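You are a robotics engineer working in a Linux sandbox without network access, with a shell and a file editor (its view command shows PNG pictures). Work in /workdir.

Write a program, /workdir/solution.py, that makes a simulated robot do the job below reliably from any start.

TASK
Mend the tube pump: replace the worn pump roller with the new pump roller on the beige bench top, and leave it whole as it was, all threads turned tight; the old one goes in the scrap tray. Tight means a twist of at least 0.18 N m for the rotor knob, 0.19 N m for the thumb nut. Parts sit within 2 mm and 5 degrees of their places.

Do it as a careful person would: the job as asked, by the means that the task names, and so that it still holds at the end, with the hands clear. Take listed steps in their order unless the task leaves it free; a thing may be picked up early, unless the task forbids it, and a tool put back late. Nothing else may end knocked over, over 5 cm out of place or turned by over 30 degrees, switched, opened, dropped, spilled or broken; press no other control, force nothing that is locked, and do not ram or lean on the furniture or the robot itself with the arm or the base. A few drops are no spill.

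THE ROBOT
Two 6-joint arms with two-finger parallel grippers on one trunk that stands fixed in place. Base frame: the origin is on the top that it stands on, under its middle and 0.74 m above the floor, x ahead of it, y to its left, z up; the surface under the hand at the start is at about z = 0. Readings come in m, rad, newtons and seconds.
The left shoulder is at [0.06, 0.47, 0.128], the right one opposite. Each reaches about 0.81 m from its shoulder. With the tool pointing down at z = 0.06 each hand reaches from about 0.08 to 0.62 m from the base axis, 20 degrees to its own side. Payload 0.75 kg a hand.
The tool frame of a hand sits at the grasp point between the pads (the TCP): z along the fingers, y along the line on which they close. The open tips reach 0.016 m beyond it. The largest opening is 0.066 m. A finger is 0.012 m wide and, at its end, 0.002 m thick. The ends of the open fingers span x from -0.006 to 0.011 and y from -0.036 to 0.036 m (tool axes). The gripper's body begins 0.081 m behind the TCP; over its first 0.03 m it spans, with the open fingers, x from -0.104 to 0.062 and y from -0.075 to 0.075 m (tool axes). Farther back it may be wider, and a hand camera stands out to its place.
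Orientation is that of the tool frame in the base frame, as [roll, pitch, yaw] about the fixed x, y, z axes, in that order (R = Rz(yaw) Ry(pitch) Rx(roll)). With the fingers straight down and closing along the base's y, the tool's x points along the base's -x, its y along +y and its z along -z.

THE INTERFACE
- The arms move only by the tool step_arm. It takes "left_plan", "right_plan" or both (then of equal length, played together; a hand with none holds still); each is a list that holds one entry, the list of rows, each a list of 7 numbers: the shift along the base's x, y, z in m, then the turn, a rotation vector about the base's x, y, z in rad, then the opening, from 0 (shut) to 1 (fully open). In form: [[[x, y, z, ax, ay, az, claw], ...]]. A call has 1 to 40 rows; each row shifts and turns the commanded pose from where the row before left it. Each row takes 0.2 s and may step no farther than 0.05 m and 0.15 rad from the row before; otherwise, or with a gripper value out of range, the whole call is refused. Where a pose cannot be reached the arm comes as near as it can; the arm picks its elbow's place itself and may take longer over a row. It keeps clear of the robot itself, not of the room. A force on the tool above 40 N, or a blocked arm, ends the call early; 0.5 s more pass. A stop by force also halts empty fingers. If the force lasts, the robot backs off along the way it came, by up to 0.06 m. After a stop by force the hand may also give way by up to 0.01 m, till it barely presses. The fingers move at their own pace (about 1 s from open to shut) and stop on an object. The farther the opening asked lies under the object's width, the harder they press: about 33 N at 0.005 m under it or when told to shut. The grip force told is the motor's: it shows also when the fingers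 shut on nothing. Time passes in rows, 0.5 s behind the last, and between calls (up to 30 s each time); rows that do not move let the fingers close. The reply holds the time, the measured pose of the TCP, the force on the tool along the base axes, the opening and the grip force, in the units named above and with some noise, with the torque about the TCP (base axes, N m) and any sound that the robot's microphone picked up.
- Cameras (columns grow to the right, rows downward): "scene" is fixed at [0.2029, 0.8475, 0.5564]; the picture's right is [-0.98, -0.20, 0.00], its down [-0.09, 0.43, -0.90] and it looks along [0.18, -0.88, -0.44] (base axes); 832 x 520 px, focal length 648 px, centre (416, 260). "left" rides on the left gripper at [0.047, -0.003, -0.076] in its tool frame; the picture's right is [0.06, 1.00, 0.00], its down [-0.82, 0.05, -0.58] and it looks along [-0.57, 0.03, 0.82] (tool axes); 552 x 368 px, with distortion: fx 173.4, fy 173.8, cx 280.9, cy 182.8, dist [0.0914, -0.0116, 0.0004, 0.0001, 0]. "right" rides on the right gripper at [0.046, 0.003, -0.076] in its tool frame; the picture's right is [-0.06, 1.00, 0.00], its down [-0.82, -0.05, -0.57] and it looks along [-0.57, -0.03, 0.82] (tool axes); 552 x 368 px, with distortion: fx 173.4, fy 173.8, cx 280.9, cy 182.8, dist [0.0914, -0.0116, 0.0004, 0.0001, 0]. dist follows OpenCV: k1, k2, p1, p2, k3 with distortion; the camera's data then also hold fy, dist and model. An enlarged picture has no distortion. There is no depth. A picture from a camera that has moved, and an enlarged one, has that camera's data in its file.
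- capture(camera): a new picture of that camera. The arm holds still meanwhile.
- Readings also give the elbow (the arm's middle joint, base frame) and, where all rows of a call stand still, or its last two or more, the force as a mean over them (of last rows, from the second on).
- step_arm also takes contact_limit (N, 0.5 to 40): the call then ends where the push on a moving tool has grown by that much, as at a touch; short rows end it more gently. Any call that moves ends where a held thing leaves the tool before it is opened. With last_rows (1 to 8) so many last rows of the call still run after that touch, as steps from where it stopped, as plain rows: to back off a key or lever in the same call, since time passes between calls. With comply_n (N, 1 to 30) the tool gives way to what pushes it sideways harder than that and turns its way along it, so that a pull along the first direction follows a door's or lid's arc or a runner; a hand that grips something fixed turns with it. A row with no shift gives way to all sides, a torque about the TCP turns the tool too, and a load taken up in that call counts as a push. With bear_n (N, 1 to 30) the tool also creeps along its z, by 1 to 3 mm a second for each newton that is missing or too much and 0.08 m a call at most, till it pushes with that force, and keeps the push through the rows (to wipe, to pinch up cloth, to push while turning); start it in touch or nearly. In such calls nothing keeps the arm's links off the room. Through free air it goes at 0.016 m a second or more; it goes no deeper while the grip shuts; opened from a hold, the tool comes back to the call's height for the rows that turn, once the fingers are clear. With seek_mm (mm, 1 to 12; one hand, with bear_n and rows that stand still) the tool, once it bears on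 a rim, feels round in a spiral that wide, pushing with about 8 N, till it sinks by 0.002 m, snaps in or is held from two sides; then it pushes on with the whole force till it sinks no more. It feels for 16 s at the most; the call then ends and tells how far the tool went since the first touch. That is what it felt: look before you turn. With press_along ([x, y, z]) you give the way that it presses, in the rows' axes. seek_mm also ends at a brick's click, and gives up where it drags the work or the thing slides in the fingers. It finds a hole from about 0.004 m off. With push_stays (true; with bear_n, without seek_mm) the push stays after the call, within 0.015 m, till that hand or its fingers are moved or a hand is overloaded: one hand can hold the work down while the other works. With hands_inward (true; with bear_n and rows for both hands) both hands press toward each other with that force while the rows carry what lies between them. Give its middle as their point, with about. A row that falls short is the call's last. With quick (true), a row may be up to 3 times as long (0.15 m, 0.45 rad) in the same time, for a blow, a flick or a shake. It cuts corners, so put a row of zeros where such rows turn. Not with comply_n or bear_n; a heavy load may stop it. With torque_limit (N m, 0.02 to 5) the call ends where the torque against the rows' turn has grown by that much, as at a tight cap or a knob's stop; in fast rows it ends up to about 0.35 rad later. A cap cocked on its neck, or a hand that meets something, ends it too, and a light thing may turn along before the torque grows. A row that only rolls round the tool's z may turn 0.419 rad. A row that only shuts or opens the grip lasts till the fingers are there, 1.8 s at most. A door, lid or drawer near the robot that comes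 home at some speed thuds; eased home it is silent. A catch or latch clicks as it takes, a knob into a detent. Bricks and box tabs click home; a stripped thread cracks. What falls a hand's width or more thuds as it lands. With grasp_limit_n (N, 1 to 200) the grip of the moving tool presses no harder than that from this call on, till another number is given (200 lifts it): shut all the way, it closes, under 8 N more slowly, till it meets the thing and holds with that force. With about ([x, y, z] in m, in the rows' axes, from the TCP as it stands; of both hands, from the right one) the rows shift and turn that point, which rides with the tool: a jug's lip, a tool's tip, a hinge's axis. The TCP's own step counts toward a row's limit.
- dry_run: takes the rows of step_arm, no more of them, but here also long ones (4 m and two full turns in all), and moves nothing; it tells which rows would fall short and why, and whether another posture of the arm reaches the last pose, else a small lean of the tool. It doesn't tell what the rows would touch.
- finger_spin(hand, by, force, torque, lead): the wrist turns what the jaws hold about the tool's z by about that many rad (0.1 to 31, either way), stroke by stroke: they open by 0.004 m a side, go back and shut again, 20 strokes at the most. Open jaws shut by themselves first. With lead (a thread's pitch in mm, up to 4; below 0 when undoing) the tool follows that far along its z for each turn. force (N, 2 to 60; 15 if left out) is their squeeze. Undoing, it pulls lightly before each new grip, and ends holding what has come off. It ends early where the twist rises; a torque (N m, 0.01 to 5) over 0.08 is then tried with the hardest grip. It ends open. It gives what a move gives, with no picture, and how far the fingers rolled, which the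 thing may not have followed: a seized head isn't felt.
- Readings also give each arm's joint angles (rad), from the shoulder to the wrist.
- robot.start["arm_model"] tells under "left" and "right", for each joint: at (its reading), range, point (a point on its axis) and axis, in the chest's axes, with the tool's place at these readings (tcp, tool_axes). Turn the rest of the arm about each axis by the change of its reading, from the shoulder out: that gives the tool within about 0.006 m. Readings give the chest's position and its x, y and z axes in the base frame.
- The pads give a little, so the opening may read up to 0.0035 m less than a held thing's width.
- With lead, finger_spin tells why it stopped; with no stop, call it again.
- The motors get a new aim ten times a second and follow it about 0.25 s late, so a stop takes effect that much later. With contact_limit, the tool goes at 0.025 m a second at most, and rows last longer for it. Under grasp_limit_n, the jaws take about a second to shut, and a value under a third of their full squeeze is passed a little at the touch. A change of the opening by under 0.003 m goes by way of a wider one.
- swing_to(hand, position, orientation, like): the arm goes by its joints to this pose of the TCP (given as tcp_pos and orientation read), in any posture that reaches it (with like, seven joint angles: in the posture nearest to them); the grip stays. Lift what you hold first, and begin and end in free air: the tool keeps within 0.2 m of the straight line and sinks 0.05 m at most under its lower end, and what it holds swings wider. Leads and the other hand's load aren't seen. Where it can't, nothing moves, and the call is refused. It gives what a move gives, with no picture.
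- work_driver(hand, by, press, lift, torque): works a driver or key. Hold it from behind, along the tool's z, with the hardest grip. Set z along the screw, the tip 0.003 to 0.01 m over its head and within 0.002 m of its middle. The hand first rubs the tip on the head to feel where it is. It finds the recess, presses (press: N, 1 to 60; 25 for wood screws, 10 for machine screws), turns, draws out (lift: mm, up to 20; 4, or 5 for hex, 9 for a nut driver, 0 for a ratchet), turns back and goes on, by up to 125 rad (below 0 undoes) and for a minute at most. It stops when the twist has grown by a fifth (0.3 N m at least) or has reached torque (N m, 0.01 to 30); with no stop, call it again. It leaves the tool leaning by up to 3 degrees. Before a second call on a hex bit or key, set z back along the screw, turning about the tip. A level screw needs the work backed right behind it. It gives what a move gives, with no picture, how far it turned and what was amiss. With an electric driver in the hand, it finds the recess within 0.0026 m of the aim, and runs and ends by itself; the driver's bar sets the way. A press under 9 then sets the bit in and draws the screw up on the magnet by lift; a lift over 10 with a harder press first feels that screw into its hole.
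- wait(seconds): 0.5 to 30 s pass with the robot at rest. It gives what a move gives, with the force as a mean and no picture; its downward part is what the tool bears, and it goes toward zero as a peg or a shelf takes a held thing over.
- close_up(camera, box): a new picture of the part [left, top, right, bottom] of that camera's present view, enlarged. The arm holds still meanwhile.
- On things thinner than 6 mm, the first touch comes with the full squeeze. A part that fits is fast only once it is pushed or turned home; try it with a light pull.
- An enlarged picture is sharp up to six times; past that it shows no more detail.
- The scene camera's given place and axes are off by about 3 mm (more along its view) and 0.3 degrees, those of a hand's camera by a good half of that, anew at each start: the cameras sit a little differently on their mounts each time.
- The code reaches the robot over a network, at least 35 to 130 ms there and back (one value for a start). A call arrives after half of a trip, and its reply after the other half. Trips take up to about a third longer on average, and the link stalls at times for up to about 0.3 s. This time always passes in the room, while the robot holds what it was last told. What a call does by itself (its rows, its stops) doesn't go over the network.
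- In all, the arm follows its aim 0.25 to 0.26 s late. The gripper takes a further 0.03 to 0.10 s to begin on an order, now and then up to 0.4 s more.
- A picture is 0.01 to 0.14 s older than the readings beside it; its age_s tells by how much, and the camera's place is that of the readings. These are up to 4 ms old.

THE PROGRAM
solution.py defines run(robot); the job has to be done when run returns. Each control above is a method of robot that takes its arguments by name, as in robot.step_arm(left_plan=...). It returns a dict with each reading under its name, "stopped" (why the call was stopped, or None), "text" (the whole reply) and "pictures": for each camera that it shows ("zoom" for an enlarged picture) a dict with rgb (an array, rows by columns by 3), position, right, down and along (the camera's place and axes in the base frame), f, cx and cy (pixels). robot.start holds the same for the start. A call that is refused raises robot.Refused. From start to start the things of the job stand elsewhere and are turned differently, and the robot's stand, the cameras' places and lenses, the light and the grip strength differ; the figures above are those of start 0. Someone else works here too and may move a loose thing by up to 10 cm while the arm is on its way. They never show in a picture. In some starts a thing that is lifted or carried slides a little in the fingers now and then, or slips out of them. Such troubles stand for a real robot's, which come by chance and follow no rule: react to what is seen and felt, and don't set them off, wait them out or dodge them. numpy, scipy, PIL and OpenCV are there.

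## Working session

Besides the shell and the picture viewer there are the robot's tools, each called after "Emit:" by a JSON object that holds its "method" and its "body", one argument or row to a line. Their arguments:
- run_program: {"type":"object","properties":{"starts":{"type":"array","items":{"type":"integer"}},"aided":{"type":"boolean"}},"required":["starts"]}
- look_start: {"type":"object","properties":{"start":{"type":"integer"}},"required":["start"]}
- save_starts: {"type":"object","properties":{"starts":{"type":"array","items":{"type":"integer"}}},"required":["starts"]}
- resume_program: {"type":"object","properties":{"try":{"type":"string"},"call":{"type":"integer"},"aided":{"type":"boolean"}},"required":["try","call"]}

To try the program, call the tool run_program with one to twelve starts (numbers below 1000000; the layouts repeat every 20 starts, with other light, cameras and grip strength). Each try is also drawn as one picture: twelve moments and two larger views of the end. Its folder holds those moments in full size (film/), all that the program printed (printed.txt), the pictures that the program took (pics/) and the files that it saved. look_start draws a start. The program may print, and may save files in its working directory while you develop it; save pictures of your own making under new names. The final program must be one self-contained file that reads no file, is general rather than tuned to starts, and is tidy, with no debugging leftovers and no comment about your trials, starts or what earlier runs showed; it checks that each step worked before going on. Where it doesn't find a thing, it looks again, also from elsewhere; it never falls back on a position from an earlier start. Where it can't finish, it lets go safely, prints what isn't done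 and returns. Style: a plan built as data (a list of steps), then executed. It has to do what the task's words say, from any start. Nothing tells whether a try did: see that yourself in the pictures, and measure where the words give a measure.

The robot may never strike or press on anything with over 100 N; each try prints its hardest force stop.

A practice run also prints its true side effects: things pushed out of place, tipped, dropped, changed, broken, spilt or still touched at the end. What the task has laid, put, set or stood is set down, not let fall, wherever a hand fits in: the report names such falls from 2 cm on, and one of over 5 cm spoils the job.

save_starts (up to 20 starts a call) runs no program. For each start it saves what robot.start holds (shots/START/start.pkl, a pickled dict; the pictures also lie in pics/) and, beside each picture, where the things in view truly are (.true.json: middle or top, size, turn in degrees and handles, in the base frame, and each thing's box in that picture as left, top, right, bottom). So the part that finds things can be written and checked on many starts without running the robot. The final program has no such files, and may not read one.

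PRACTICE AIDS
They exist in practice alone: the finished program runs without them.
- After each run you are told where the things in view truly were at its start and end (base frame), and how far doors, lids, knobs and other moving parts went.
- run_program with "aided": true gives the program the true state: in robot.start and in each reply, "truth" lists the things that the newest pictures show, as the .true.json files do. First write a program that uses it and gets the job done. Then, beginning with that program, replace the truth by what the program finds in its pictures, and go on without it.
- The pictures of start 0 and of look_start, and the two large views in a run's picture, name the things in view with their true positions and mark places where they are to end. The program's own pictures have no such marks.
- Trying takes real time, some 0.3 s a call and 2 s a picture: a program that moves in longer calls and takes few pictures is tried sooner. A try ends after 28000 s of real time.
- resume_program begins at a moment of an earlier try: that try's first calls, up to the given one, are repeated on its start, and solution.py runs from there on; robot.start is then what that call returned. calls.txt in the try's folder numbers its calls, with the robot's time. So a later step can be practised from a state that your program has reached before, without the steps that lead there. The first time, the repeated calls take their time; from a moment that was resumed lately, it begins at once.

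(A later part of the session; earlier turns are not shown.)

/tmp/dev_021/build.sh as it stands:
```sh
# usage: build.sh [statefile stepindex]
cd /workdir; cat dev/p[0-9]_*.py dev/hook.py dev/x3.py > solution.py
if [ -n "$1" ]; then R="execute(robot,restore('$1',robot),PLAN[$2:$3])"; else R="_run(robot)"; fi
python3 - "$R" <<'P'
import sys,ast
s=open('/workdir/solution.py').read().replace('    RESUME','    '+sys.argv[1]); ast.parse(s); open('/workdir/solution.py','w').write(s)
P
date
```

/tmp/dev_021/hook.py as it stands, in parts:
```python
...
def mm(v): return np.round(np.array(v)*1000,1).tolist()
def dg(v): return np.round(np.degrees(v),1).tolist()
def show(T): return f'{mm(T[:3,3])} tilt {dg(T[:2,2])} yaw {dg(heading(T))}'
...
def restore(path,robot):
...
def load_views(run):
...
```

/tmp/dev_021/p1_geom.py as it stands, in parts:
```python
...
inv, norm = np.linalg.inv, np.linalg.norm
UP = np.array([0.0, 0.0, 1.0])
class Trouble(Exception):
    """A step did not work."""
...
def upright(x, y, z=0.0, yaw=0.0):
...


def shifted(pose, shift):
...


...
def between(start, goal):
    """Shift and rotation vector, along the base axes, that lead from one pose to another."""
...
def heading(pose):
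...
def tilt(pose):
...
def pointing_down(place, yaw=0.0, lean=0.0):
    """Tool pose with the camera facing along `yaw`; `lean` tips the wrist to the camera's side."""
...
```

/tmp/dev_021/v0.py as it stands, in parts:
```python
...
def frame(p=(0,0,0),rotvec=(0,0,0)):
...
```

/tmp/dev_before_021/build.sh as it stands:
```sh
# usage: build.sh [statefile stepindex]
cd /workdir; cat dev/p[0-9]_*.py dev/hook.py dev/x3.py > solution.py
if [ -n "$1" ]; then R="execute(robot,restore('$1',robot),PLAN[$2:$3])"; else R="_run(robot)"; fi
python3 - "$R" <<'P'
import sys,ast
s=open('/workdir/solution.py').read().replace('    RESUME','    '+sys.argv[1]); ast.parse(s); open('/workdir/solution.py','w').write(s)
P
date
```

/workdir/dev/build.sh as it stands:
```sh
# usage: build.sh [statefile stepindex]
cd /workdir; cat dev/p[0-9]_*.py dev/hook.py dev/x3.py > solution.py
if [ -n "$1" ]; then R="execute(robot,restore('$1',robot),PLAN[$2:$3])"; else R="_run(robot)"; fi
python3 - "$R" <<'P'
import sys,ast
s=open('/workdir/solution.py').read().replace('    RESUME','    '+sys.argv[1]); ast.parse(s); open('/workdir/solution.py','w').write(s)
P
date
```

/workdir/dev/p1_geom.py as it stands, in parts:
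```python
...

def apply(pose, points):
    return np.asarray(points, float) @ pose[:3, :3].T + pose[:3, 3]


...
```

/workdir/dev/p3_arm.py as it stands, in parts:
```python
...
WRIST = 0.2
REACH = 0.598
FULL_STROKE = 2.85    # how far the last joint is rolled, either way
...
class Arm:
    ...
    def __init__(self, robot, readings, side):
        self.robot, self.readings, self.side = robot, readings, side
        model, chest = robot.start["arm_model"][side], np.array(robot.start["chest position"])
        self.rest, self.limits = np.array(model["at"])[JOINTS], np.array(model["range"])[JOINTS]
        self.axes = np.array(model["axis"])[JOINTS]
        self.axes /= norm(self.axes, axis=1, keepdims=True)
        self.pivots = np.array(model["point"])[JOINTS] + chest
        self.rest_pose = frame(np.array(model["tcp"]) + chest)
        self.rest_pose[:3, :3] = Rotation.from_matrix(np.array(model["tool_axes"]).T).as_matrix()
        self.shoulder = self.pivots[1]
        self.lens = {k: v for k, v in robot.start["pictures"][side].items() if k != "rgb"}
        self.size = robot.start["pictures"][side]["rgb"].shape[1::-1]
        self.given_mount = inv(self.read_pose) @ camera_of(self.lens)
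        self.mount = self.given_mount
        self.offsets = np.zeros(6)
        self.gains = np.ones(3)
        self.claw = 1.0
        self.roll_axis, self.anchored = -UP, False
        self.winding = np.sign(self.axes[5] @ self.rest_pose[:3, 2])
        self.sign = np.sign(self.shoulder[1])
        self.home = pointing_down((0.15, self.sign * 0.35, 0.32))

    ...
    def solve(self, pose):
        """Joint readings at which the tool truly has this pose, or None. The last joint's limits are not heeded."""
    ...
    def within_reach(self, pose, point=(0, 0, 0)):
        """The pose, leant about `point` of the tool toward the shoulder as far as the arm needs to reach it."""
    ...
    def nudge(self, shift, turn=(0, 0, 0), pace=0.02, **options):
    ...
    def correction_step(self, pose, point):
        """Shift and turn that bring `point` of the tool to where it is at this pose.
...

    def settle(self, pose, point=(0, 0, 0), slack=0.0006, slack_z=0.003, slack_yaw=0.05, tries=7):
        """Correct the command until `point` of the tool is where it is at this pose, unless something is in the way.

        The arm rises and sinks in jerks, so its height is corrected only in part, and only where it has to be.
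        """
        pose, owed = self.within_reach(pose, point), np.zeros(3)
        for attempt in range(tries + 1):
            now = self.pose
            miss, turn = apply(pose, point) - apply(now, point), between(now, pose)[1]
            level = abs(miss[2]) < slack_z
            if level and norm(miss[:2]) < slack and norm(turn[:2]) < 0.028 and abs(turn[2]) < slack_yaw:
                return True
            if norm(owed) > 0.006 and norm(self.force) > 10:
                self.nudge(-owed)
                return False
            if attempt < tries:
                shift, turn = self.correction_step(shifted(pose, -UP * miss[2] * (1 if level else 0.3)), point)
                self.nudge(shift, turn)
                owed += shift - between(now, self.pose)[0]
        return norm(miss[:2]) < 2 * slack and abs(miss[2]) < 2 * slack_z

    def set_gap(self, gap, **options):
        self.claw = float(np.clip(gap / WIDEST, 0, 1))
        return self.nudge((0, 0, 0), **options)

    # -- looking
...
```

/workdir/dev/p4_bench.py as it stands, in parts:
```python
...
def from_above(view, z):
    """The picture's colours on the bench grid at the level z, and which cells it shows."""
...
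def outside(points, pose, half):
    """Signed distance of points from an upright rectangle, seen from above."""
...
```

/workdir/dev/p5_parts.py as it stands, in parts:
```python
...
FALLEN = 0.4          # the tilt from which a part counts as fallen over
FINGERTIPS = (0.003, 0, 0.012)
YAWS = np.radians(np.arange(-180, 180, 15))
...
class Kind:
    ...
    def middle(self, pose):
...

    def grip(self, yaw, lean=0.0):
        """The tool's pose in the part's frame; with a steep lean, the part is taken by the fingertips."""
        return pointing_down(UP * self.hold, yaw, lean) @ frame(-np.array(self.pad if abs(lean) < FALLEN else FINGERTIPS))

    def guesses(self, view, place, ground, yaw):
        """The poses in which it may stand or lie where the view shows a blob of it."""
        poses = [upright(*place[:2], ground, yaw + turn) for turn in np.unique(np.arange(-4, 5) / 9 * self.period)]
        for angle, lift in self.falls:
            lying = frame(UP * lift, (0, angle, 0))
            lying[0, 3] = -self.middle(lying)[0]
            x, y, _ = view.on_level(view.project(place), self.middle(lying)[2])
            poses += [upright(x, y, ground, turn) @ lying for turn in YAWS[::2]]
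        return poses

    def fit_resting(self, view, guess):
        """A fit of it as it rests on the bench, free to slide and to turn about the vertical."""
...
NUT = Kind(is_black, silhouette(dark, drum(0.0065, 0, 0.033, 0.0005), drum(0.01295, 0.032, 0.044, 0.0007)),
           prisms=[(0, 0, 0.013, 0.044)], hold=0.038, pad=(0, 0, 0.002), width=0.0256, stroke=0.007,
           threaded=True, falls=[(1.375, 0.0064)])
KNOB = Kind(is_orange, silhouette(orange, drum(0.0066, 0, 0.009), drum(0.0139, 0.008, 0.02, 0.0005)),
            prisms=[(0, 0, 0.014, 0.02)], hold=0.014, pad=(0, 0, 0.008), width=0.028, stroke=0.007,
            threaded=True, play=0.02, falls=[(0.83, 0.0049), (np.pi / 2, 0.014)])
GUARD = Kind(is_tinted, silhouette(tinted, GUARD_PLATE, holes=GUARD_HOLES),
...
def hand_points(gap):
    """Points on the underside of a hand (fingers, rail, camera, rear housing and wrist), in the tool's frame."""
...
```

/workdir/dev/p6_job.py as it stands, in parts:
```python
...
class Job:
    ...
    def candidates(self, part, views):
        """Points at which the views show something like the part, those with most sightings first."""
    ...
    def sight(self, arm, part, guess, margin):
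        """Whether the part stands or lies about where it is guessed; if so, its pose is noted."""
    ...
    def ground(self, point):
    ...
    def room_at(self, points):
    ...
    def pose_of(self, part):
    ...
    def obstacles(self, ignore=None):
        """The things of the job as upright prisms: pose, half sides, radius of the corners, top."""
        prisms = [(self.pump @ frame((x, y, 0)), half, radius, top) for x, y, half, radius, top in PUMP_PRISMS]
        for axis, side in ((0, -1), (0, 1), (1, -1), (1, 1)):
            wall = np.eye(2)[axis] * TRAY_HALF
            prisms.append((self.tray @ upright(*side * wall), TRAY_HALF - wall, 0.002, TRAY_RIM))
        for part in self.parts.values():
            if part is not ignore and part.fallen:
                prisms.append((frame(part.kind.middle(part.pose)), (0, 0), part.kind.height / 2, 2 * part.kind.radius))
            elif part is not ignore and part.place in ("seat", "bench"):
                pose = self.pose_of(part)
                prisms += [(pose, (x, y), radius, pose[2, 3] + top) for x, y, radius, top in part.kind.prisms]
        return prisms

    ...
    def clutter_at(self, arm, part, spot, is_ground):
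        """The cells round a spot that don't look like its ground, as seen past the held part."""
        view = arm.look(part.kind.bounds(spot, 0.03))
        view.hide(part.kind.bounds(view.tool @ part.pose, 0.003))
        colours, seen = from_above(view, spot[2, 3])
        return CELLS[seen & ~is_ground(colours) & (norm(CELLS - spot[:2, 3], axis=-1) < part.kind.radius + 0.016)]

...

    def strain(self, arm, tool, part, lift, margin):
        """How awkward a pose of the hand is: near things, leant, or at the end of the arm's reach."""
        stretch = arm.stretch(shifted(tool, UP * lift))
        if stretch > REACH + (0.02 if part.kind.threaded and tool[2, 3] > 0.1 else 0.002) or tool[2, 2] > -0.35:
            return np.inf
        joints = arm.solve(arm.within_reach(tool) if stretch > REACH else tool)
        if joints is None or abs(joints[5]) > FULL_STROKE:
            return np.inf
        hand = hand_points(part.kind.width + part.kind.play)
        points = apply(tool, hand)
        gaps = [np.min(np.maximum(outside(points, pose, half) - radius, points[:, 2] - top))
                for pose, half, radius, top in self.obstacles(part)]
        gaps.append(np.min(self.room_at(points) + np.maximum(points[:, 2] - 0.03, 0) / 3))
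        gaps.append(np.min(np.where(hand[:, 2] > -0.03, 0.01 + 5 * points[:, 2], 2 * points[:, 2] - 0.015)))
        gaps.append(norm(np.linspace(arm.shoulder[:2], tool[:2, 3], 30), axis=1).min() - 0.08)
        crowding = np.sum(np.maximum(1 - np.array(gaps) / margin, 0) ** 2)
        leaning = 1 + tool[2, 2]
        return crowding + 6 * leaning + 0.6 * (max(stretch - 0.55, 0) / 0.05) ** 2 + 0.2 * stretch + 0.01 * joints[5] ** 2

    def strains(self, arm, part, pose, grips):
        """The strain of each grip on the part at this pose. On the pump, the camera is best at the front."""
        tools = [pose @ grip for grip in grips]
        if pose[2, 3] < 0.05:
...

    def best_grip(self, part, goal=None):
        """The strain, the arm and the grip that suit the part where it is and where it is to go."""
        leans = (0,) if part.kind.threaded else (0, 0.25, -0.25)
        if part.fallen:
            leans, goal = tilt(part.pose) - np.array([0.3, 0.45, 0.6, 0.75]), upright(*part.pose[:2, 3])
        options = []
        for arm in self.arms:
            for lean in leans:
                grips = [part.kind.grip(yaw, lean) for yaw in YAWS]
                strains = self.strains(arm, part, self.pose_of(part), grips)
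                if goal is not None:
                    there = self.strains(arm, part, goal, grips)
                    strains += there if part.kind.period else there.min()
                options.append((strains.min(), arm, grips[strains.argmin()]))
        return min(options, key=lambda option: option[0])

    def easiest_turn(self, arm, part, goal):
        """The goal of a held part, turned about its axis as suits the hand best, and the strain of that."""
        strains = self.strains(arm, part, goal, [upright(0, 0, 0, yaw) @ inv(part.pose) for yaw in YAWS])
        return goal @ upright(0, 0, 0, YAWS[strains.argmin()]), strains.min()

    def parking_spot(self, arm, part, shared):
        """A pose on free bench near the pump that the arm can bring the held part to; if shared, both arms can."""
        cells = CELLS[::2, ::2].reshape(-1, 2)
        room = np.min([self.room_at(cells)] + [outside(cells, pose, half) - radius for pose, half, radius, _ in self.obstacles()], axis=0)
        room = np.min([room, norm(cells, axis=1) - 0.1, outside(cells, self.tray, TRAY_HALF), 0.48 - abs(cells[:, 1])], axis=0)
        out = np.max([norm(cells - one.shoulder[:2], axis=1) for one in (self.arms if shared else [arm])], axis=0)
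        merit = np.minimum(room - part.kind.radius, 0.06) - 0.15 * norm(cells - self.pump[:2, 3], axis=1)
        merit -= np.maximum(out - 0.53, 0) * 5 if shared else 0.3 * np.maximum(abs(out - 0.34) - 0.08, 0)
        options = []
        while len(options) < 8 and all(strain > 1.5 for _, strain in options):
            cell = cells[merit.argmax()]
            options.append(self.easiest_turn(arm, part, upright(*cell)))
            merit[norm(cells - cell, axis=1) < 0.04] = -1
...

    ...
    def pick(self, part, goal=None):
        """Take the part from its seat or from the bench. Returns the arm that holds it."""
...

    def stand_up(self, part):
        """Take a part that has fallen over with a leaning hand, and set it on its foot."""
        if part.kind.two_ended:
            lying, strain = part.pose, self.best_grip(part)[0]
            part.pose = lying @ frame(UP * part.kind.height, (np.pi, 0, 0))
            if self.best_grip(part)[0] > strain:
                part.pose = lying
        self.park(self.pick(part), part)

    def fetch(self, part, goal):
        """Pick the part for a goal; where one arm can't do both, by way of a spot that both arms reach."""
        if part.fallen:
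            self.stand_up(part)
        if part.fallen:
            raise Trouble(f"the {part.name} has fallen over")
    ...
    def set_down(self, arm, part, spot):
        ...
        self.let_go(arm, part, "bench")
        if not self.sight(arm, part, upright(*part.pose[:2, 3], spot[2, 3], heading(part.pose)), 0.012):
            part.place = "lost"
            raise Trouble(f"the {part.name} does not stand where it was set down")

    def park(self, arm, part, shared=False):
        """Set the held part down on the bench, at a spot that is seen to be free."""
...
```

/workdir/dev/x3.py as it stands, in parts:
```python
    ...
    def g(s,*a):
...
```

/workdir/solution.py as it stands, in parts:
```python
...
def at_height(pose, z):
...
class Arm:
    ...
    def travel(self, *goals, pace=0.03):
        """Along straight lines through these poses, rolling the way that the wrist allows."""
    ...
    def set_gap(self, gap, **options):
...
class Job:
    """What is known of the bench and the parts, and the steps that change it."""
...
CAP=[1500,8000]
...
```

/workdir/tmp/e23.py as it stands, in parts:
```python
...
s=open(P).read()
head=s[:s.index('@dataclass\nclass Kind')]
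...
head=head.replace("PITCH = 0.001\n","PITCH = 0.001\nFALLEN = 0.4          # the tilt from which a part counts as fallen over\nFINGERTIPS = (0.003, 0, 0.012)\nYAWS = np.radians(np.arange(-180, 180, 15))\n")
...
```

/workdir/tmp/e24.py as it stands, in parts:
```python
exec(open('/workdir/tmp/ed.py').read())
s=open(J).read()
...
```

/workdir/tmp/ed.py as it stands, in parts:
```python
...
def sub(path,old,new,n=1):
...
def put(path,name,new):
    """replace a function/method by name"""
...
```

```bash
cd /workdir; python3 tmp/lg.py runs/023_start2 181 222 | cut -c1-150 | grep -v close_up | sed -n '1,4p;14,22p;33,40p'; echo; python3 tmp/lg.py runs/023_start6 243 272 | cut -c1-150 | grep -v close_up| sed -n '1,3p;10,24p'; for s in 11 18; do grep "best_grip\|parking" runs/023_start$s/trace.txt | tail -2 | cut -c1-150; done; cat tmp/c7.py; cat dev/lib.py tmp/ed.py
```

```text
181 r 11 cmd [  17.2 -199.1    4.4] [  0.7  -1.3 -76.8] went [  17.3 -194.6    9.3] F [0.0, 1.0, 1.0] gap 66.0 q [0.96, -0.61, 1.77, -0.02, 1.99, 0.92
182 l 18 cmd [  -1.4 -340.3 -131. ] [ 33.6 -15.  -44.5] went [  -2.1 -339.5 -131.2] F [-1.0, 0.4, 0.7] gap 45.7 q [1.52, 0.73, 0.65, -0.41, 2.1, 0.44]
184 l 5 cmd [  -0.9   -2.6 -132.6] [6.4 1.5 2.3] went [  -2.7    1.1 -131.7] F [-0.3, -0.2, -0.6] gap 45.7 q [1.51, 0.85, 0.88, -0.33, 1.89, 0.56] 
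186 l 1 cmd [  0.3  -3.1 -13.2] [-0.5 -0.3 -0.5] went [  1.   -2.5 -15. ] F [0.4, -0.6, 1.0] gap 45.7 q [1.51, 0.87, 0.9, -0.33, 1.85, 0.58] 
196 l 1 cmd [0. 0. 0.] [0. 0. 0.] went [-0.4  0.2 -3.2] F [0.8, 0.8, 5.6] gap 24.0 q [1.51, 0.9, 0.92, -0.33, 1.8, 0.57] 
197 l 4 cmd [-0.   0.1 21.4] [-0.1 -0.1  0.2] went [-0.7  2.3  8.2] F [-0.2, -0.4, -1.6] gap 24.0 q [1.51, 0.9, 0.9, -0.32, 1.84, 0.56] 
199 l 29 cmd [ 53.6 181.9 191.4] [-74.9   5.7 -36.2] went [ 54.7 178.3 207.8] F [0.2, 0.2, 0.6] gap 24.0 q [0.85, -0.65, 2.42, 0.86, 0.57, -1.08] 
201 l 8 cmd [  -6.3    2.4 -155.9] [ 2.1  0.  -0.8] went [  -5.9    1.6 -154.5] F [-0.6, 0.5, 0.4] gap 24.0 q [0.87, -0.27, 2.76, 2.17, 0.5, -2.56] 
203 l 16 cmd [ -4.   -3.9 -27.5] [ 0.9 -3.3 -7.4] went [ -2.5  -5.9 -22.1] F [0.5, -0.3, 1.1] gap 24.0 q [1.16, -0.18, 2.79, -3.03, 0.45, 2.85] ['left
204 l 2 cmd [-0.8  3.1 -6. ] [-5.3  8.  -9.3] went [-0.3  0.  -0.1] F [0.6, -0.6, 1.0] gap 24.0 q [1.16, -0.18, 2.79, -3.04, 0.45, 2.85] ['left hand o
205 l 2 cmd [-0.5  3.1 -6. ] [-5.4  8.1 -9. ] went [-0.7  0.3 -0.9] F [-0.7, -0.3, 0.9] gap 24.0 q [1.16, -0.18, 2.79, -3.05, 0.44, 2.86] ['left hand 
206 l 2 cmd [ 0.2  2.9 -5.4] [-5.4  7.6 -8.9] went [-1.8 -1.1  0.2] F [-0.3, 0.1, 1.6] gap 24.0 q [1.16, -0.18, 2.79, -3.06, 0.45, 2.88] ['left hand o
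207 l 2 cmd [ 1.9  4.1 -5.6] [-5.1  7.4 -8.6] went [ 0.5  0.2 -0.2] F [0.3, -0.5, -0.3] gap 24.0 q [1.16, -0.18, 2.79, -3.06, 0.45, 2.88] ['left hand 
218 l 1 cmd [0. 0. 4.] [0. 0. 0.] went [-0.1  1.6  0.3] F [0.4, -2.9, 2.1] gap 24.0 q [1.18, -0.08, 2.81, -3.06, 0.57, 2.88] 
219 l 1 cmd [0. 0. 0.] [0. 0. 0.] went [-0.3  0.2 -0.9] F [0.3, -0.7, -0.3] gap 46.3 q [1.18, -0.08, 2.81, -3.08, 0.57, 2.9] 
220 l 17 cmd [ 4.2 -2.  52.8] [-3.1  1.4  4.8] went [ 6.   0.1 47.3] F [1.0, -1.4, -0.4] gap 46.3 q [1.1, -0.33, 2.72, 2.82, 0.2, -3.06] ['left hand o
222 r 2 cmd [ 0.2 -2.6 -3.6] [ 0.4  0.2 -0.8] went [-0.3 -3.8 -4.4] F [0.6, 0.5, 1.3] gap 66.0 q [0.95, -0.62, 1.79, -0.02, 1.98, 0.92] 

243 r 11 cmd [   5.5 -228.8    3.5] [  4.    0.3 -75. ] went [   5.2 -226.1    6.1] F [0.3, 0.2, 0.8] gap 66.0 q [0.98, -0.62, 1.8, -0.07, 1.93, 0.98]
244 l 18 cmd [  53.  -166.1 -132.1] [ 41.8  16.2 -81.4] went [  52.6 -163.6 -130.9] F [-0.8, 0.4, 0.4] gap 45.9 q [1.22, 0.24, 1.48, -0.18, 1.99, -0.2
246 l 5 cmd [  -3.9   -0.8 -135.5] [ 0.2 -0.3  0.7] went [  -2.    -1.9 -136.1] F [0.1, 0.0, 1.2] gap 45.9 q [1.22, 0.4, 1.72, -0.16, 1.6, -0.2] 
254 l 1 cmd [0. 0. 0.] [0. 0. 0.] went [ 0.3 -0.4 -0.1] F [-0.6, 3.0, 1.4] gap 24.1 q [1.23, 0.47, 1.75, -0.16, 1.5, -0.18] 
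255 l 4 cmd [ 0.1  0.3 21.3] [-0.1  0.1 -0. ] went [-0.1  1.1 13.1] F [0.3, 0.6, -1.8] gap 24.1 q [1.23, 0.45, 1.74, -0.16, 1.54, -0.19] 
257 l 20 cmd [109.9   6.5 191.5] [-76.3 -31.9  35.5] went [111.9   1.  194.7] F [1.5, -0.1, 1.0] gap 24.1 q [0.89, -0.38, 2.15, -0.12, 0.58, 0.26] 
259 l 5 cmd [  -0.4    5.7 -140.5] [0.4 0.2 0. ] went [   0.4    8.4 -133.3] F [0.2, -0.8, -0.9] gap 24.1 q [0.88, -0.17, 2.48, -1.18, 0.07, 1.33] 
261 l 9 cmd [ -1.2  -2.6 -37.2] [ 0.6  1.  -0.6] went [ -3.3  -2.8 -36. ] F [0.0, 0.0, 1.6] gap 24.1 q [0.9, -0.06, 2.52, 0.58, -0.14, -0.42] 
262 l 1 cmd [ 0.  0. -4.] [0. 0. 0.] went [ 0.1  0.1 -2.9] F [0.3, -0.3, 0.5] gap 24.1 q [0.9, -0.05, 2.52, 0.55, -0.16, -0.38] 
263 l 1 cmd [ 0.  0. -4.] [0. 0. 0.] went [-0.4 -0.1 -4. ] F [0.8, -0.1, 1.0] gap 24.1 q [0.9, -0.03, 2.52, 0.48, -0.17, -0.31] 
264 l 1 cmd [ 0.  0. -2.] [0. 0. 0.] went [ 0.1  0.3 -2.3] F [0.4, -0.6, 0.2] gap 24.1 q [0.9, -0.03, 2.52, 0.47, -0.18, -0.3] 
265 l 1 cmd [ 0.  0. -2.] [0. 0. 0.] went [ 0.2 -0.5 -1. ] F [0.2, 0.5, 3.6] gap 24.1 q [0.9, -0.02, 2.52, 0.44, -0.19, -0.28] 
266 l 1 cmd [ 0.  0. -2.] [0. 0. 0.] went [ 1.1 -0.6 -0.2] F [-0.6, 0.7, 6.7] gap 24.1 q [0.9, -0.02, 2.53, 0.43, -0.2, -0.26] 
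267 l 1 cmd [0. 0. 4.] [0. 0. 0.] went [-0.7  0.5  0.1] F [0.8, -1.4, 3.4] gap 24.1 q [0.9, -0.02, 2.53, 0.46, -0.19, -0.29] 
268 l 1 cmd [0. 0. 0.] [0. 0. 0.] went [-1.6  0.8 -1.5] F [-0.1, -0.5, -1.4] gap 45.3 q [0.9, -0.02, 2.53, 0.43, -0.18, -0.26] 
269 l 8 cmd [-0.4 -0.2 46.6] [-0.   0.  -0.1] went [-1.1  2.7 23.8] F [1.4, 0.7, -0.2] gap 45.3 q [0.83, -0.11, 2.5, -1.19, -0.04, 1.31] ["left hand o
271 r 2 cmd [ 1.7 -0.6 -1. ] [ 0.3  0.4 -0.5] went [ 1.4 -4.2 -1.8] F [-1.2, -1.7, 0.7] gap 66.0 q [0.95, -0.62, 1.8, -0.06, 1.93, 0.97] 
272 l 18 cmd [-156.3  158.8  248.5] [23.8 42.  40. ] went [-151.5  153.2  257.3] F [0.5, -0.5, 0.1] gap 45.3 q [0.95, -0.6, 1.76, -0.01, 1.97, 0.99] 
[181-181 t283] best_grip(left nut) 5.6930 left [-7.9, 4.6, 46.4] tilt [43.6, -25.2] yaw 150.0
[193-193 t301] parking_spot(left left nut) [320.0, 232.0, 0.0] tilt [0.0, 0.0] yaw -15.0 F[0.0, -0.0, -1.0] gap 24.1
[180-180 t296] best_grip(left nut) 4.1141 left [-6.3, 0.0, 48.7] tilt [40.1, 0.0] yaw 180.0
[192-192 t314] parking_spot(left left nut) [240.0, 152.0, 0.0] tilt [0.0, 0.0] yaw -60.0 F[0.0, 0.0, -1.0] gap 24.3
exec(open('/workdir/dev/lib.py').read())
import glob,json
class Rb:
    start=None;Refused=None;n=0
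for s in range(20):
    rb=Rb(); rb.start=pickle.load(open(f'shots/{s}/start.pkl','rb')); job=Job(rb); T=[]
    for f in glob.glob(f'shots/{s}/pics/*.true.json'):
        t=json.load(open(f)); T+=t if isinstance(t,list) else t.get('things',t)
    g=lambda n,c=lambda t:True:[upright(*t['centre'][:2],0,np.radians(t['yaw'])) for t in T if t['name']==n and c(t)]
    job.pump=g('pump drive')[0]; job.tray=(g('scrap tray') or [upright(.25,-.2)])[0]; r=g('pump roller',lambda t:t['centre'][2]<.03)
    p=job.parts['new roller']; p.place='bench'; p.pose=r[0] if r else upright(.2,.2); job.map_bench((CELLS[...,0]<job.pump[0,3]+.13)&(abs(CELLS[...,1])<.4))
    o=[]
    for n in('left nut','right nut','guard','knob','disc','worn roller'):
        p=job.parts[n]; st,a,gr=job.best_grip(p,shifted(job.tray,UP*.004) if 'worn' in n else None); p.place='hand'; p.pose=inv(gr); spot=job.parking_spot(a,p,False) if 'worn' not in n else job.tray; p.place='bench'; p.pose=spot
        o.append(f'{a.side[0]}{st:.1f}'+(f'({p.pose[0,3]*100:.0f},{p.pose[1,3]*100:.0f})' if p.place=='bench' else ''))
    for n in('new roller','disc','knob','guard','left nut','right nut'):
        p=job.parts[n]; st,a,gr=job.best_grip(p,job.pump@p.seat); p.place='seat'; o.append(f'{a.side[0]}{st:.1f}'+(f'({p.pose[0,3]*100:.0f},{p.pose[1,3]*100:.0f})' if p.place=='bench' else ''))
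    print(s,mm(job.pump[:2,3]),dg(heading(job.pump)),bool(r),*o)
import glob
for f in sorted(glob.glob('/workdir/dev/p[0-9]_*.py'))+['/workdir/dev/hook.py']: exec(compile(open(f).read(),f,'exec'))
import re
def sub(path,old,new,n=1):
    s=open(path).read(); assert s.count(old)==n,(path,old,s.count(old)); open(path,'w').write(s.replace(old,new))
def put(path,name,new):
    """replace a function/method by name"""
    s=open(path).read(); m=re.search(r'^( *)def '+name+r'\(',s,re.M); assert m,name
    ind=m.group(1); rest=s[m.end():]
    e=re.search(r'\n\n+(?='+(ind+r'\S|' if ind else '')+r'\S)',rest); end=m.end()+(e.start() if e else len(rest.rstrip('\n')))
    open(path,'w').write(s[:m.start()]+new.strip('\n')+s[end:])
G,V,A,B,P,J=['/workdir/dev/'+n+'.py' for n in('p1_geom','p2_vision','p3_arm','p4_bench','p5_parts','p6_job')]
```

```bash
cd /workdir; rm -rf /tmp/dev_023; cp -r dev /tmp/dev_023; python3 - <<'E'
exec(open('/workdir/tmp/ed.py').read())
# arm: held-up check
sub(A,"""        self.roll_axis, self.anchored = -UP, False
""","""        self.roll_axis, self.anchored = -UP, False
        self.dead_ends = []
""")
put(A,'settle','''
    def settle(self, pose, point=(0, 0, 0), slack=0.0006, slack_z=0.003, slack_yaw=0.05, tries=7):
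        """Correct the command until `point` of the tool is where it is at this pose, unless something is in the way.

        The arm rises and sinks in jerks, so its height is corrected only in part, and only where it has to be.
        """
        pose, owed = self.within_reach(pose, point), np.zeros(3)
        for attempt in range(tries + 1):
            now = self.pose
            miss, turn = apply(pose, point) - apply(now, point), between(now, pose)[1]
            level = abs(miss[2]) < slack_z
            if level and norm(miss[:2]) < slack and norm(turn[:2]) < 0.028 and abs(turn[2]) < slack_yaw:
                return True
            if norm(owed) > 0.006 and norm(self.force) > 10:
                self.nudge(-owed)
                break
            if attempt < tries:
                shift, turn = self.correction_step(shifted(pose, -UP * miss[2] * (1 if level else 0.3)), point)
                self.nudge(shift, turn)
                owed += shift - between(now, self.pose)[0]
        if norm(miss) > 0.012:
            self.dead_ends.append(pose)
            raise Trouble(f"the {self.side} hand is held up")
        return norm(miss[:2]) < 2 * slack and abs(miss[2]) < 2 * slack_z
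''')
# parts
put(P,'grip','''
    def grip(self, yaw, lean=0.0):
        """The tool's pose in the part's frame; with a steep lean, the part is taken by the fingertips."""
        hold = self.hold - 0.003 * (abs(lean) > 2)
        return pointing_down(UP * hold, yaw, lean) @ frame(-np.array(self.pad if abs(lean) < FALLEN else FINGERTIPS))

    def rest(self, held):
        """How it is set down from this pose in the hand: on its foot, or else on its side or its head."""
        quarters = int((np.pi - tilt(held) + 0.6) / (np.pi / 2))
        lying = frame(UP * (0, self.radius, self.height)[quarters], (0, quarters * np.pi / 2, 0))
        return lying @ upright(0, 0, 0, -np.arctan2(held[2, 1], held[2, 0]))
''')
sub(P,"for turn in YAWS[::2]]","for turn in (YAWS[::2] if angle < np.pi else [0])]")
sub(P,"falls=[(1.375, 0.0064)])","falls=[(1.375, 0.0064), (np.pi, 0.044)])")
sub(P,"falls=[(0.83, 0.0049), (np.pi / 2, 0.014)])","falls=[(0.83, 0.0049), (np.pi / 2, 0.014), (np.pi, 0.02)])")
# job
sub(J,"""part.kind.height / 2, 2 * part.kind.radius))""","""part.kind.height / 2, part.kind.height))""")
put(J,'strain','''
    def strain(self, arm, tool, part, lift, margin):
        """How awkward a pose of the hand is: near things, leant, or at the end of the arm's reach."""
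        stretch = arm.stretch(shifted(tool, UP * lift))
        if stretch > REACH + (0.02 if part.kind.threaded and tool[2, 3] > 0.1 else 0.002) or tool[2, 2] > -0.5:
            return np.inf
        joints = arm.solve(arm.within_reach(tool) if stretch > REACH else tool)
        if joints is None or abs(joints[5]) > FULL_STROKE or joints[4] < 0.5:
            return np.inf
        hand = hand_points(part.kind.width + part.kind.play)
        points, forearm = apply(tool, hand), np.linspace(arm.shoulder, apply(tool, (0, 0, -WRIST)), 30)
        gaps = [np.min(np.maximum(outside(points, pose, half) - radius, points[:, 2] - top))
                for pose, half, radius, top in self.obstacles(part)]
        gaps.append(np.min(np.where(hand[:, 2] > -0.03, 0.01 + 5 * points[:, 2], 2 * points[:, 2] - 0.015)))
        gaps.append(min(norm(points[:, :2], axis=1).min() - 0.05, norm(forearm[:, :2], axis=1).min() - 0.09))
        clash = (min(*gaps, 0) / 0.003) ** 2
        gaps.append(np.min(self.room_at(points) + np.maximum(points[:, 2] - 0.03, 0) / 3))
        crowding = np.sum(np.maximum(1 - np.array(gaps) / margin, 0) ** 2)
        tried = sum(norm(shift) < 0.05 and norm(turn) < 0.5 for shift, turn in (between(tool, end) for end in arm.dead_ends))
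        posture = 6 * min(1 + tool[2, 2], 0.1) + 0.6 * (max(stretch - 0.55, 0) / 0.05) ** 2 + 0.2 * stretch + 0.01 * joints[5] ** 2
        return clash + crowding + 2 * tried + posture
''')
put(J,'best_grip','''
    def best_grip(self, part, goal=None):
        """The strain, the arm and the grip that suit the part where it is and where it is to go."""
        leans = (0,) if part.kind.threaded else (0, 0.25, -0.25)
        if part.fallen:
            leans = np.outer((1, -1), tilt(part.pose) - np.array([0, 0.3, 0.45, 0.6, 0.7, 0.77, 0.84])).ravel()
        options = []
        for arm in self.arms:
            for lean in leans:
                grips = [part.kind.grip(yaw, lean) for yaw in YAWS]
                strains = self.strains(arm, part, self.pose_of(part), grips)
                if part.fallen:
                    rest = upright(*part.pose[:2, 3]) @ part.kind.rest(inv(grips[0]))
                    strains += self.turned_strains(arm, part, rest, grips[0]).min() + 2.5 * tilt(rest)
                elif goal is not None:
                    there = self.strains(arm, part, goal, grips)
                    strains += there if part.kind.period else there.min()
                options.append((strains.min(), arm, grips[strains.argmin()]))
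        return min(options, key=lambda option: option[0])

    def turned_strains(self, arm, part, pose, grip):
        """The strain of a grip on the part at this pose, for each of its turns about the vertical."""
        return self.strains(arm, part, pose, [inv(pose) @ swivelled(pose, yaw) @ grip for yaw in YAWS])
''')
put(J,'easiest_turn','''
    def easiest_turn(self, arm, part, goal):
        """The goal of a held part, turned as suits the hand best, and the strain of that.

        Where it is to lie, there must also be room for the leaning hand that then stands it up.
        """
        strains = self.turned_strains(arm, part, goal, inv(part.pose))
        if tilt(goal) > FALLEN:
            tool = pointing_down(apply(goal, UP * part.kind.hold) + UP * 0.015, np.arctan2(goal[1, 2], goal[0, 2]), -0.7)
            strains += np.min([self.turned_strains(one, part, goal, inv(goal) @ tool) for one in self.arms], axis=0)
        return swivelled(goal, YAWS[strains.argmin()]), strains.min()
''')
sub(J,"options.append(self.easiest_turn(arm, part, upright(*cell)))","options.append(self.easiest_turn(arm, part, upright(*cell) @ part.kind.rest(part.pose)))")
sub(G,"""def apply(pose""",'''def swivelled(pose, yaw):
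    """The pose, turned where it stands about the vertical."""
    return upright(*pose[:3, 3], yaw) @ shifted(pose, -pose[:3, 3])


def apply(pose''')
sub(J,"""        colours, seen = from_above(view, spot[2, 3])
""","""        colours, seen = from_above(view, self.ground(spot[:2, 3]))
""")
sub(J,"""        if not self.sight(arm, part, upright(*part.pose[:2, 3], spot[2, 3], heading(part.pose)), 0.012):
""","""        shift, turn = between(spot, part.pose)
        if not self.sight(arm, part, shifted(swivelled(spot, turn[2]), shift * (1, 1, 0)), 0.012):
""")
put(J,'stand_up','''
    def stand_up(self, part):
        """Turn a part that has fallen over back on to its foot with a leaning hand, in as many goes as that takes."""
        for _ in range(5):
            if part.kind.two_ended:
                lying, strain = part.pose, self.best_grip(part)[0]
                part.pose = lying @ frame(UP * part.kind.height, (0, np.pi, 0))
                if self.best_grip(part)[0] > strain:
                    part.pose = lying
            self.park(self.pick(part), part)
            if not part.fallen:
                return
        raise Trouble(f"the {part.name} does not stay on its foot")
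''')
sub(J,"""        if part.fallen:
            raise Trouble(f"the {part.name} has fallen over")
""","")
E
cat > tmp/e1.py <<'E'
exec(open('/workdir/dev/lib.py').read())
import time
class Rb:
    start=None;Refused=None;n=0
# upside-down nut sighting
V=load_views('runs/023_start0'); job=restore('runs/023_start0/state_dropped_left_nut.pkl',Rb())
part=job.parts['left nut']
for i in range(len(V)-5,len(V)-1):
    v=V[i]; c=job.candidates(part,[copy.deepcopy(v)])
    for place in c[:2]:
        F=[NUT.fit_resting(v,p) for p in NUT.guesses(v,place,0,0)]
        f=max(F,key=lambda f:f.share); print(i,mm(place),f.share,f.count,mm(NUT.middle(f.pose)),dg(tilt(f.pose)),sorted(round(g.share,2) for g in F)[-4:])
def plan(job,part):
    for k in range(4):
        t=time.time()
        if part.kind.two_ended:
            lying,strain=part.pose,job.best_grip(part)[0]; part.pose=lying@frame(UP*part.kind.height,(0,np.pi,0))
            if job.best_grip(part)[0]>strain: part.pose=lying
        st,arm,grip=job.best_grip(part); tool=part.pose@grip
        if st>12: print('   no grip',st); return
        part.place,part.pose='hand',inv(grip)
        try: spot=job.parking_spot(arm,part,False)
        except Trouble as e: print('   ',e); return
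        t2=spot@grip; s2=job.easiest_turn(arm,part,spot)[1]
        print(f'   {arm.side} {st:.1f} hand {dg(np.pi-tilt(tool))} q {arm.solve(tool).round(1)[3:]} -> {mm(spot[:3,3])} tilt {dg(tilt(spot))} {s2:.1f} hand {dg(np.pi-tilt(t2))} q {arm.solve(t2).round(1)[3:]} {time.time()-t:.1f}s')
        part.place,part.pose='bench',spot
        if not part.fallen: return
        if part.kind is NUT and tilt(spot)<2: part.pose=upright(*spot[:2,3],0,np.arctan2(spot[1,2],spot[0,2]))@frame(UP*.0064,(0,1.375,0))
for arm in job.arms: arm.dead_ends=[]
print('upside-down nut'); part.place='bench'; part.pose=upright(.142,.029)@frame(UP*.044,(0,np.pi,0)); plan(job,part)
for run,name in (('023_start6','new roller'),('023_start2','left nut'),('023_start11','left nut'),('023_start18','left nut')):
    job=restore(f'runs/{run}/state_dropped_{name.replace(" ","_")}.pkl',Rb())
    for arm in job.arms: arm.dead_ends=[]
    print(run,name,show(job.parts[name].pose)); plan(job,job.parts[name])
for f in KNOB.falls:
    part=job.parts['knob']; part.place='bench'; part.pose=upright(.25,-.05,0,1)@frame(UP*f[1],(0,f[0],0)); print('knob',f); plan(job,part)
E
python3 tmp/e1.py
```

```text
58 [146.2, 39.8, 39.6] 1.0 51 [148.8, 28.0, 22.3] 179.9 [0.36, 0.38, 0.42, 1.0]
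59 [147.0, 38.2, 39.6] 1.0 53 [149.4, 28.1, 22.3] 179.9 [0.0, 0.29, 0.35, 1.0]
61 [147.3, 43.3, 39.6] 1.0 52 [148.3, 28.9, 22.3] 179.9 [0.48, 0.52, 0.52, 1.0]
upside-down nut
   right 6.8 hand 48.1 q [ 1.1  0.9 -2. ] -> [168.0, -144.0, 13.0] tilt 90.0 1.4 hand 41.9 q [-0.3  1.6 -0.3] 14.9s
   right 1.3 hand 40.1 q [1.4 0.7 0.9] -> [168.0, -144.0, 0.0] tilt 0.0 0.7 hand 38.7 q [-1.2  0.5  1.8] 7.3s
023_start6 new roller [195.5, -8.7, 9.0] tilt [-57.2, -3.0] yaw -21.8
   right 4.1 hand 0.0 q [-0.1  1.1  1.3] -> [232.0, -88.0, 9.0] tilt 90.0 0.8 hand 0.0 q [-0.1  1.   2.3] 26.2s
   right 1.4 hand 40.1 q [-0.5  1.6 -0.6] -> [232.0, -88.0, 0.0] tilt 0.0 0.7 hand 49.9 q [-1.7  0.6  2.4] 23.4s
023_start2 left nut [141.0, 51.3, 6.5] tilt [27.3, -49.1] yaw -60.9
   left 3.5 hand 37.3 q [-0.3  2.   0.6] -> [272.0, 152.0, 0.0] tilt 0.0 0.7 hand 53.0 q [-1.9  0.6  2.4] 9.1s
023_start11 left nut [131.6, 74.7, 6.5] tilt [-43.2, -36.0] yaw -140.5
   left 5.6 hand 14.8 q [0.1 1.3 2. ] -> [328.0, 192.0, 13.0] tilt 90.0 0.9 hand 11.3 q [ 0.1  0.7 -0.8] 9.4s
   left 1.3 hand 40.1 q [1.4 0.6 1. ] -> [328.0, 192.0, 0.0] tilt 0.0 0.7 hand 38.7 q [-1.2  0.5  1.7] 5.8s
023_start18 left nut [292.9, 59.1, 6.4] tilt [-54.8, 12.3] yaw 167.3
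   left 2.4 hand 41.9 q [-1.3  0.6 -0.8] -> [368.0, 200.0, 0.0] tilt 0.0 0.7 hand 38.7 q [ 1.1  0.5 -1.7] 7.7s
knob (0.83, 0.0049)
   right 1.2 hand 11.1 q [-0.2  1.2  0.4] -> [280.0, -112.0, 0.0] tilt 0.0 0.7 hand 47.6 q [-1.7  0.5  2.2] 10.6s
knob (1.5707963267948966, 0.014)
   left 4.2 hand 0.0 q [-0.   1.3 -1. ] -> [232.0, 112.0, 14.0] tilt 90.0 0.8 hand 0.0 q [-0.   1.  -0.8] 8.6s
   left 1.4 hand 48.1 q [ 1.4  0.7 -2.3] -> [232.0, 112.0, 0.0] tilt 0.0 0.7 hand 41.9 q [-1.4  0.5 -1.1] 6.7s
knob (3.141592653589793, 0.02)
   right 5.3 hand 40.1 q [1.2 0.6 1.3] -> [240.0, -88.0, 14.0] tilt 90.0 1.4 hand 49.9 q [ 1.2  0.9 -2.3] 13.8s
   right 1.4 hand 40.1 q [-0.5  1.7 -0.7] -> [280.0, -112.0, 0.0] tilt 0.0 0.7 hand 49.9 q [-1.8  0.6  2.4] 8.3s
```

```bash
cd /workdir; python3 - <<'E'
exec(open('/workdir/tmp/ed.py').read())
sub(J,"""        posture = 6 * min(1 + tool[2, 2], 0.1) + 0.6 * (max(stretch - 0.55, 0) / 0.05) ** 2 + 0.2 * stretch + 0.01 * joints[5] ** 2
        return clash + crowding + 2 * tried + posture
""","""        wrist = 6 * min(1 + tool[2, 2], 0.1) + 3 * max(0.9 - joints[4], 0) ** 2 + 0.01 * joints[5] ** 2
        return clash + crowding + 2 * tried + wrist + 0.2 * stretch + 0.6 * (max(stretch - 0.55, 0) / 0.05) ** 2
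""")
E
cat > dev/x6.py <<'E'

# practice only: open the fingers in mid-carry to exercise the recovery
RNG=np.random.default_rng(); DROPS=set(DROP_NAMES)
_insert=Job.insert
def _dropping_insert(s,arm,part):
    if part.name in DROPS:
        DROPS.discard(part.name); here=arm.pose; goal=s.pump[:2,3]; way=goal-here[:2,3]; d=norm(way)
        stop=goal-way/d*RNG.uniform(.09,max(.1,d-.02)); z=max(top for *_,top in s.obstacles())+max(norm(part.pose[:3,3]),.016)+.02
        arm.travel(at_height(here,z),shifted(at_height(here,z),(*(stop-here[:2,3]),0)))
        arm.claw=.9; arm.nudge((*(way/d*.03),0),pace=.015); arm.set_gap(0)
        raise Trouble('staged drop of the '+part.name)
    return _insert(s,arm,part)
Job.insert=_dropping_insert
CAP[:]=[2000,9000]
E
cat > dev/build_drop.sh <<'E'
cd /workdir; sh dev/build.sh; sed "s/DROP_NAMES/$1/" dev/x6.py >> solution.py; python3 -c "import ast;ast.parse(open('solution.py').read())"
E
sh dev/build_drop.sh "['right nut','knob']"; tail -5 solution.py; time python3 tmp/c7.py
```

```text
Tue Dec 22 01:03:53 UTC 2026
        arm.claw=.9; arm.nudge((*(way/d*.03),0),pace=.015); arm.set_gap(0)
        raise Trouble('staged drop of the '+part.name)
    return _insert(s,arm,part)
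Job.insert=_dropping_insert
CAP[:]=[2000,9000]
0 [320.0, 50.0] -90.0 True l0.1(18,7) r0.5(16,-6) l0.1(31,26) l0.1(19,16) l0.2(9,17) r1.5(28,-14) r1.8 l0.3 l0.2 l0.2 l0.2 r0.6
1 [370.0, 0.0] -90.0 True l0.3(32,14) r0.3(23,-9) l0.4(18,18) l0.8(38,21) l0.5(30,26) r1.0(31,-20) l1.0 l0.8 l0.9 l0.6 l0.3 r0.4
2 [270.0, 0.0] -90.0 True l0.1(27,14) r0.1(25,-14) r0.2(11,-21) r0.1(14,-10) r0.2(26,-25) r0.8(38,-19) l0.6 r0.3 r0.2 r0.2 l0.2 r0.2
3 [320.0, 50.0] -90.0 True l0.1(18,8) r0.5(25,-10) l0.1(31,26) l0.1(19,17) l0.2(9,17) r1.7(47,-16) l0.9 l0.3 l0.2 l0.2 l0.2 r0.6
4 [320.0, 0.0] -90.0 True l0.1(32,14) r0.1(18,-7) r0.3(6,-22) r0.3(35,-14) r0.4(36,-30) r0.6(24,-19) l0.7 r0.5 r0.4 r0.5 l0.2 r0.2
5 [191.0, 92.0] -135.0 True l0.1(10,19) l0.1(25,24) l0.1(-5,23) l0.1(16,26) l0.2(-12,14) r1.9(3,-13) l4.1 l0.3 l0.2 l0.2 l0.2 l0.2
6 [370.0, 0.0] -90.0 True l0.3(23,9) r0.3(23,-9) r0.4(14,-21) r0.8(15,-7) r0.5(42,-32) r1.0(33,-19) l1.0 r0.8 r0.9 r0.6 l0.4 r0.3
7 [320.0, 50.0] -90.0 True l0.1(18,7) r0.5(24,-10) l0.1(31,26) l0.1(19,16) l0.2(9,17) r1.5(36,-20) r1.5 l0.3 l0.2 l0.2 l0.2 r0.5
8 [270.0, 0.0] -90.0 True l0.1(27,14) r0.1(26,-14) r0.2(12,-20) r0.1(14,-10) r0.2(-3,-18) r0.7(36,-25) l0.6 r0.3 r0.2 r0.2 l0.2 r0.2
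9 [320.0, 50.0] -90.0 True l0.1(18,7) r0.5(25,-10) l0.1(33,27) l0.1(14,15) l0.2(5,18) r1.7(46,-15) l0.5 l0.3 l0.2 l0.2 l0.2 r0.6
10 [370.0, 0.0] -90.0 True l0.3(32,14) r0.3(23,-9) l0.4(38,27) l0.8(23,9) l0.5(14,14) r1.0(34,-17) l1.0 l0.8 l0.9 l0.7 l0.4 r0.4
11 [270.0, 50.0] -90.0 True l0.1(13,12) r0.2(18,-9) l0.1(17,26) l0.1(32,26) l0.2(4,18) r1.0(25,-21) l0.6 l0.3 l0.2 l0.2 l0.2 r0.3
12 [270.0, 50.0] -90.0 True l0.1(27,19) r0.2(30,-10) l0.1(3,23) l0.1(19,24) l0.2(30,29) r1.0(19,-14) l0.5 l0.3 l0.2 l0.2 l0.2 r0.3
13 [320.0, 50.0] -90.0 True l0.1(18,7) r0.5(17,-4) l0.1(14,22) l0.1(37,20) l0.2(34,30) r1.5(25,-16) l0.5 l0.3 l0.2 l0.2 l0.2 r0.6
14 [320.0, 50.0] -90.0 True l0.1(18,7) r0.5(25,-10) l0.1(19,24) l0.1(38,22) l0.2(33,31) r1.5(33,-22) l1.3 l0.3 l0.2 l0.2 l0.2 r0.6
15 [320.0, 50.0] -90.0 True l0.1(18,7) r0.5(23,-17) l0.1(31,26) l0.1(19,16) l0.2(9,17) r1.5(35,-19) l0.9 l0.3 l0.2 l0.2 l0.2 r0.5
16 [370.0, 0.0] -90.0 True l0.3(32,14) r0.3(23,-9) l0.4(18,18) l0.8(38,21) l0.5(22,2) r1.0(38,-16) l1.1 l0.8 l0.9 l0.6 l0.3 r0.4
17 [320.0, 50.0] -90.0 True l0.1(18,7) r0.5(25,-10) l0.1(17,22) l0.1(38,26) l0.2(29,31) r1.5(36,-22) l0.6 l0.3 l0.2 l0.2 l0.2 r0.6
18 [370.0, 50.0] -90.0 True l0.1(23,9) r1.0(28,-11) l0.2(37,27) l0.2(18,16) l0.3(22,26) r1.8(40,-16) l0.6 l0.4 l0.3 l0.3 l0.2 r1.1
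19 [270.0, 0.0] -90.0 True l0.1(30,14) r0.1(11,-14) r0.2(-3,-23) r0.1(34,-15) r0.2(30,-31) r0.6(23,-18) l0.6 r0.3 r0.4 r0.2 l0.2 r0.2
real	4m42.632s
user	4m40.892s
sys	0m0.209s
```

```bash
cd /workdir; rm -rf /tmp/dev_024; cp -r dev /tmp/dev_024
```

```text
(no output)
```

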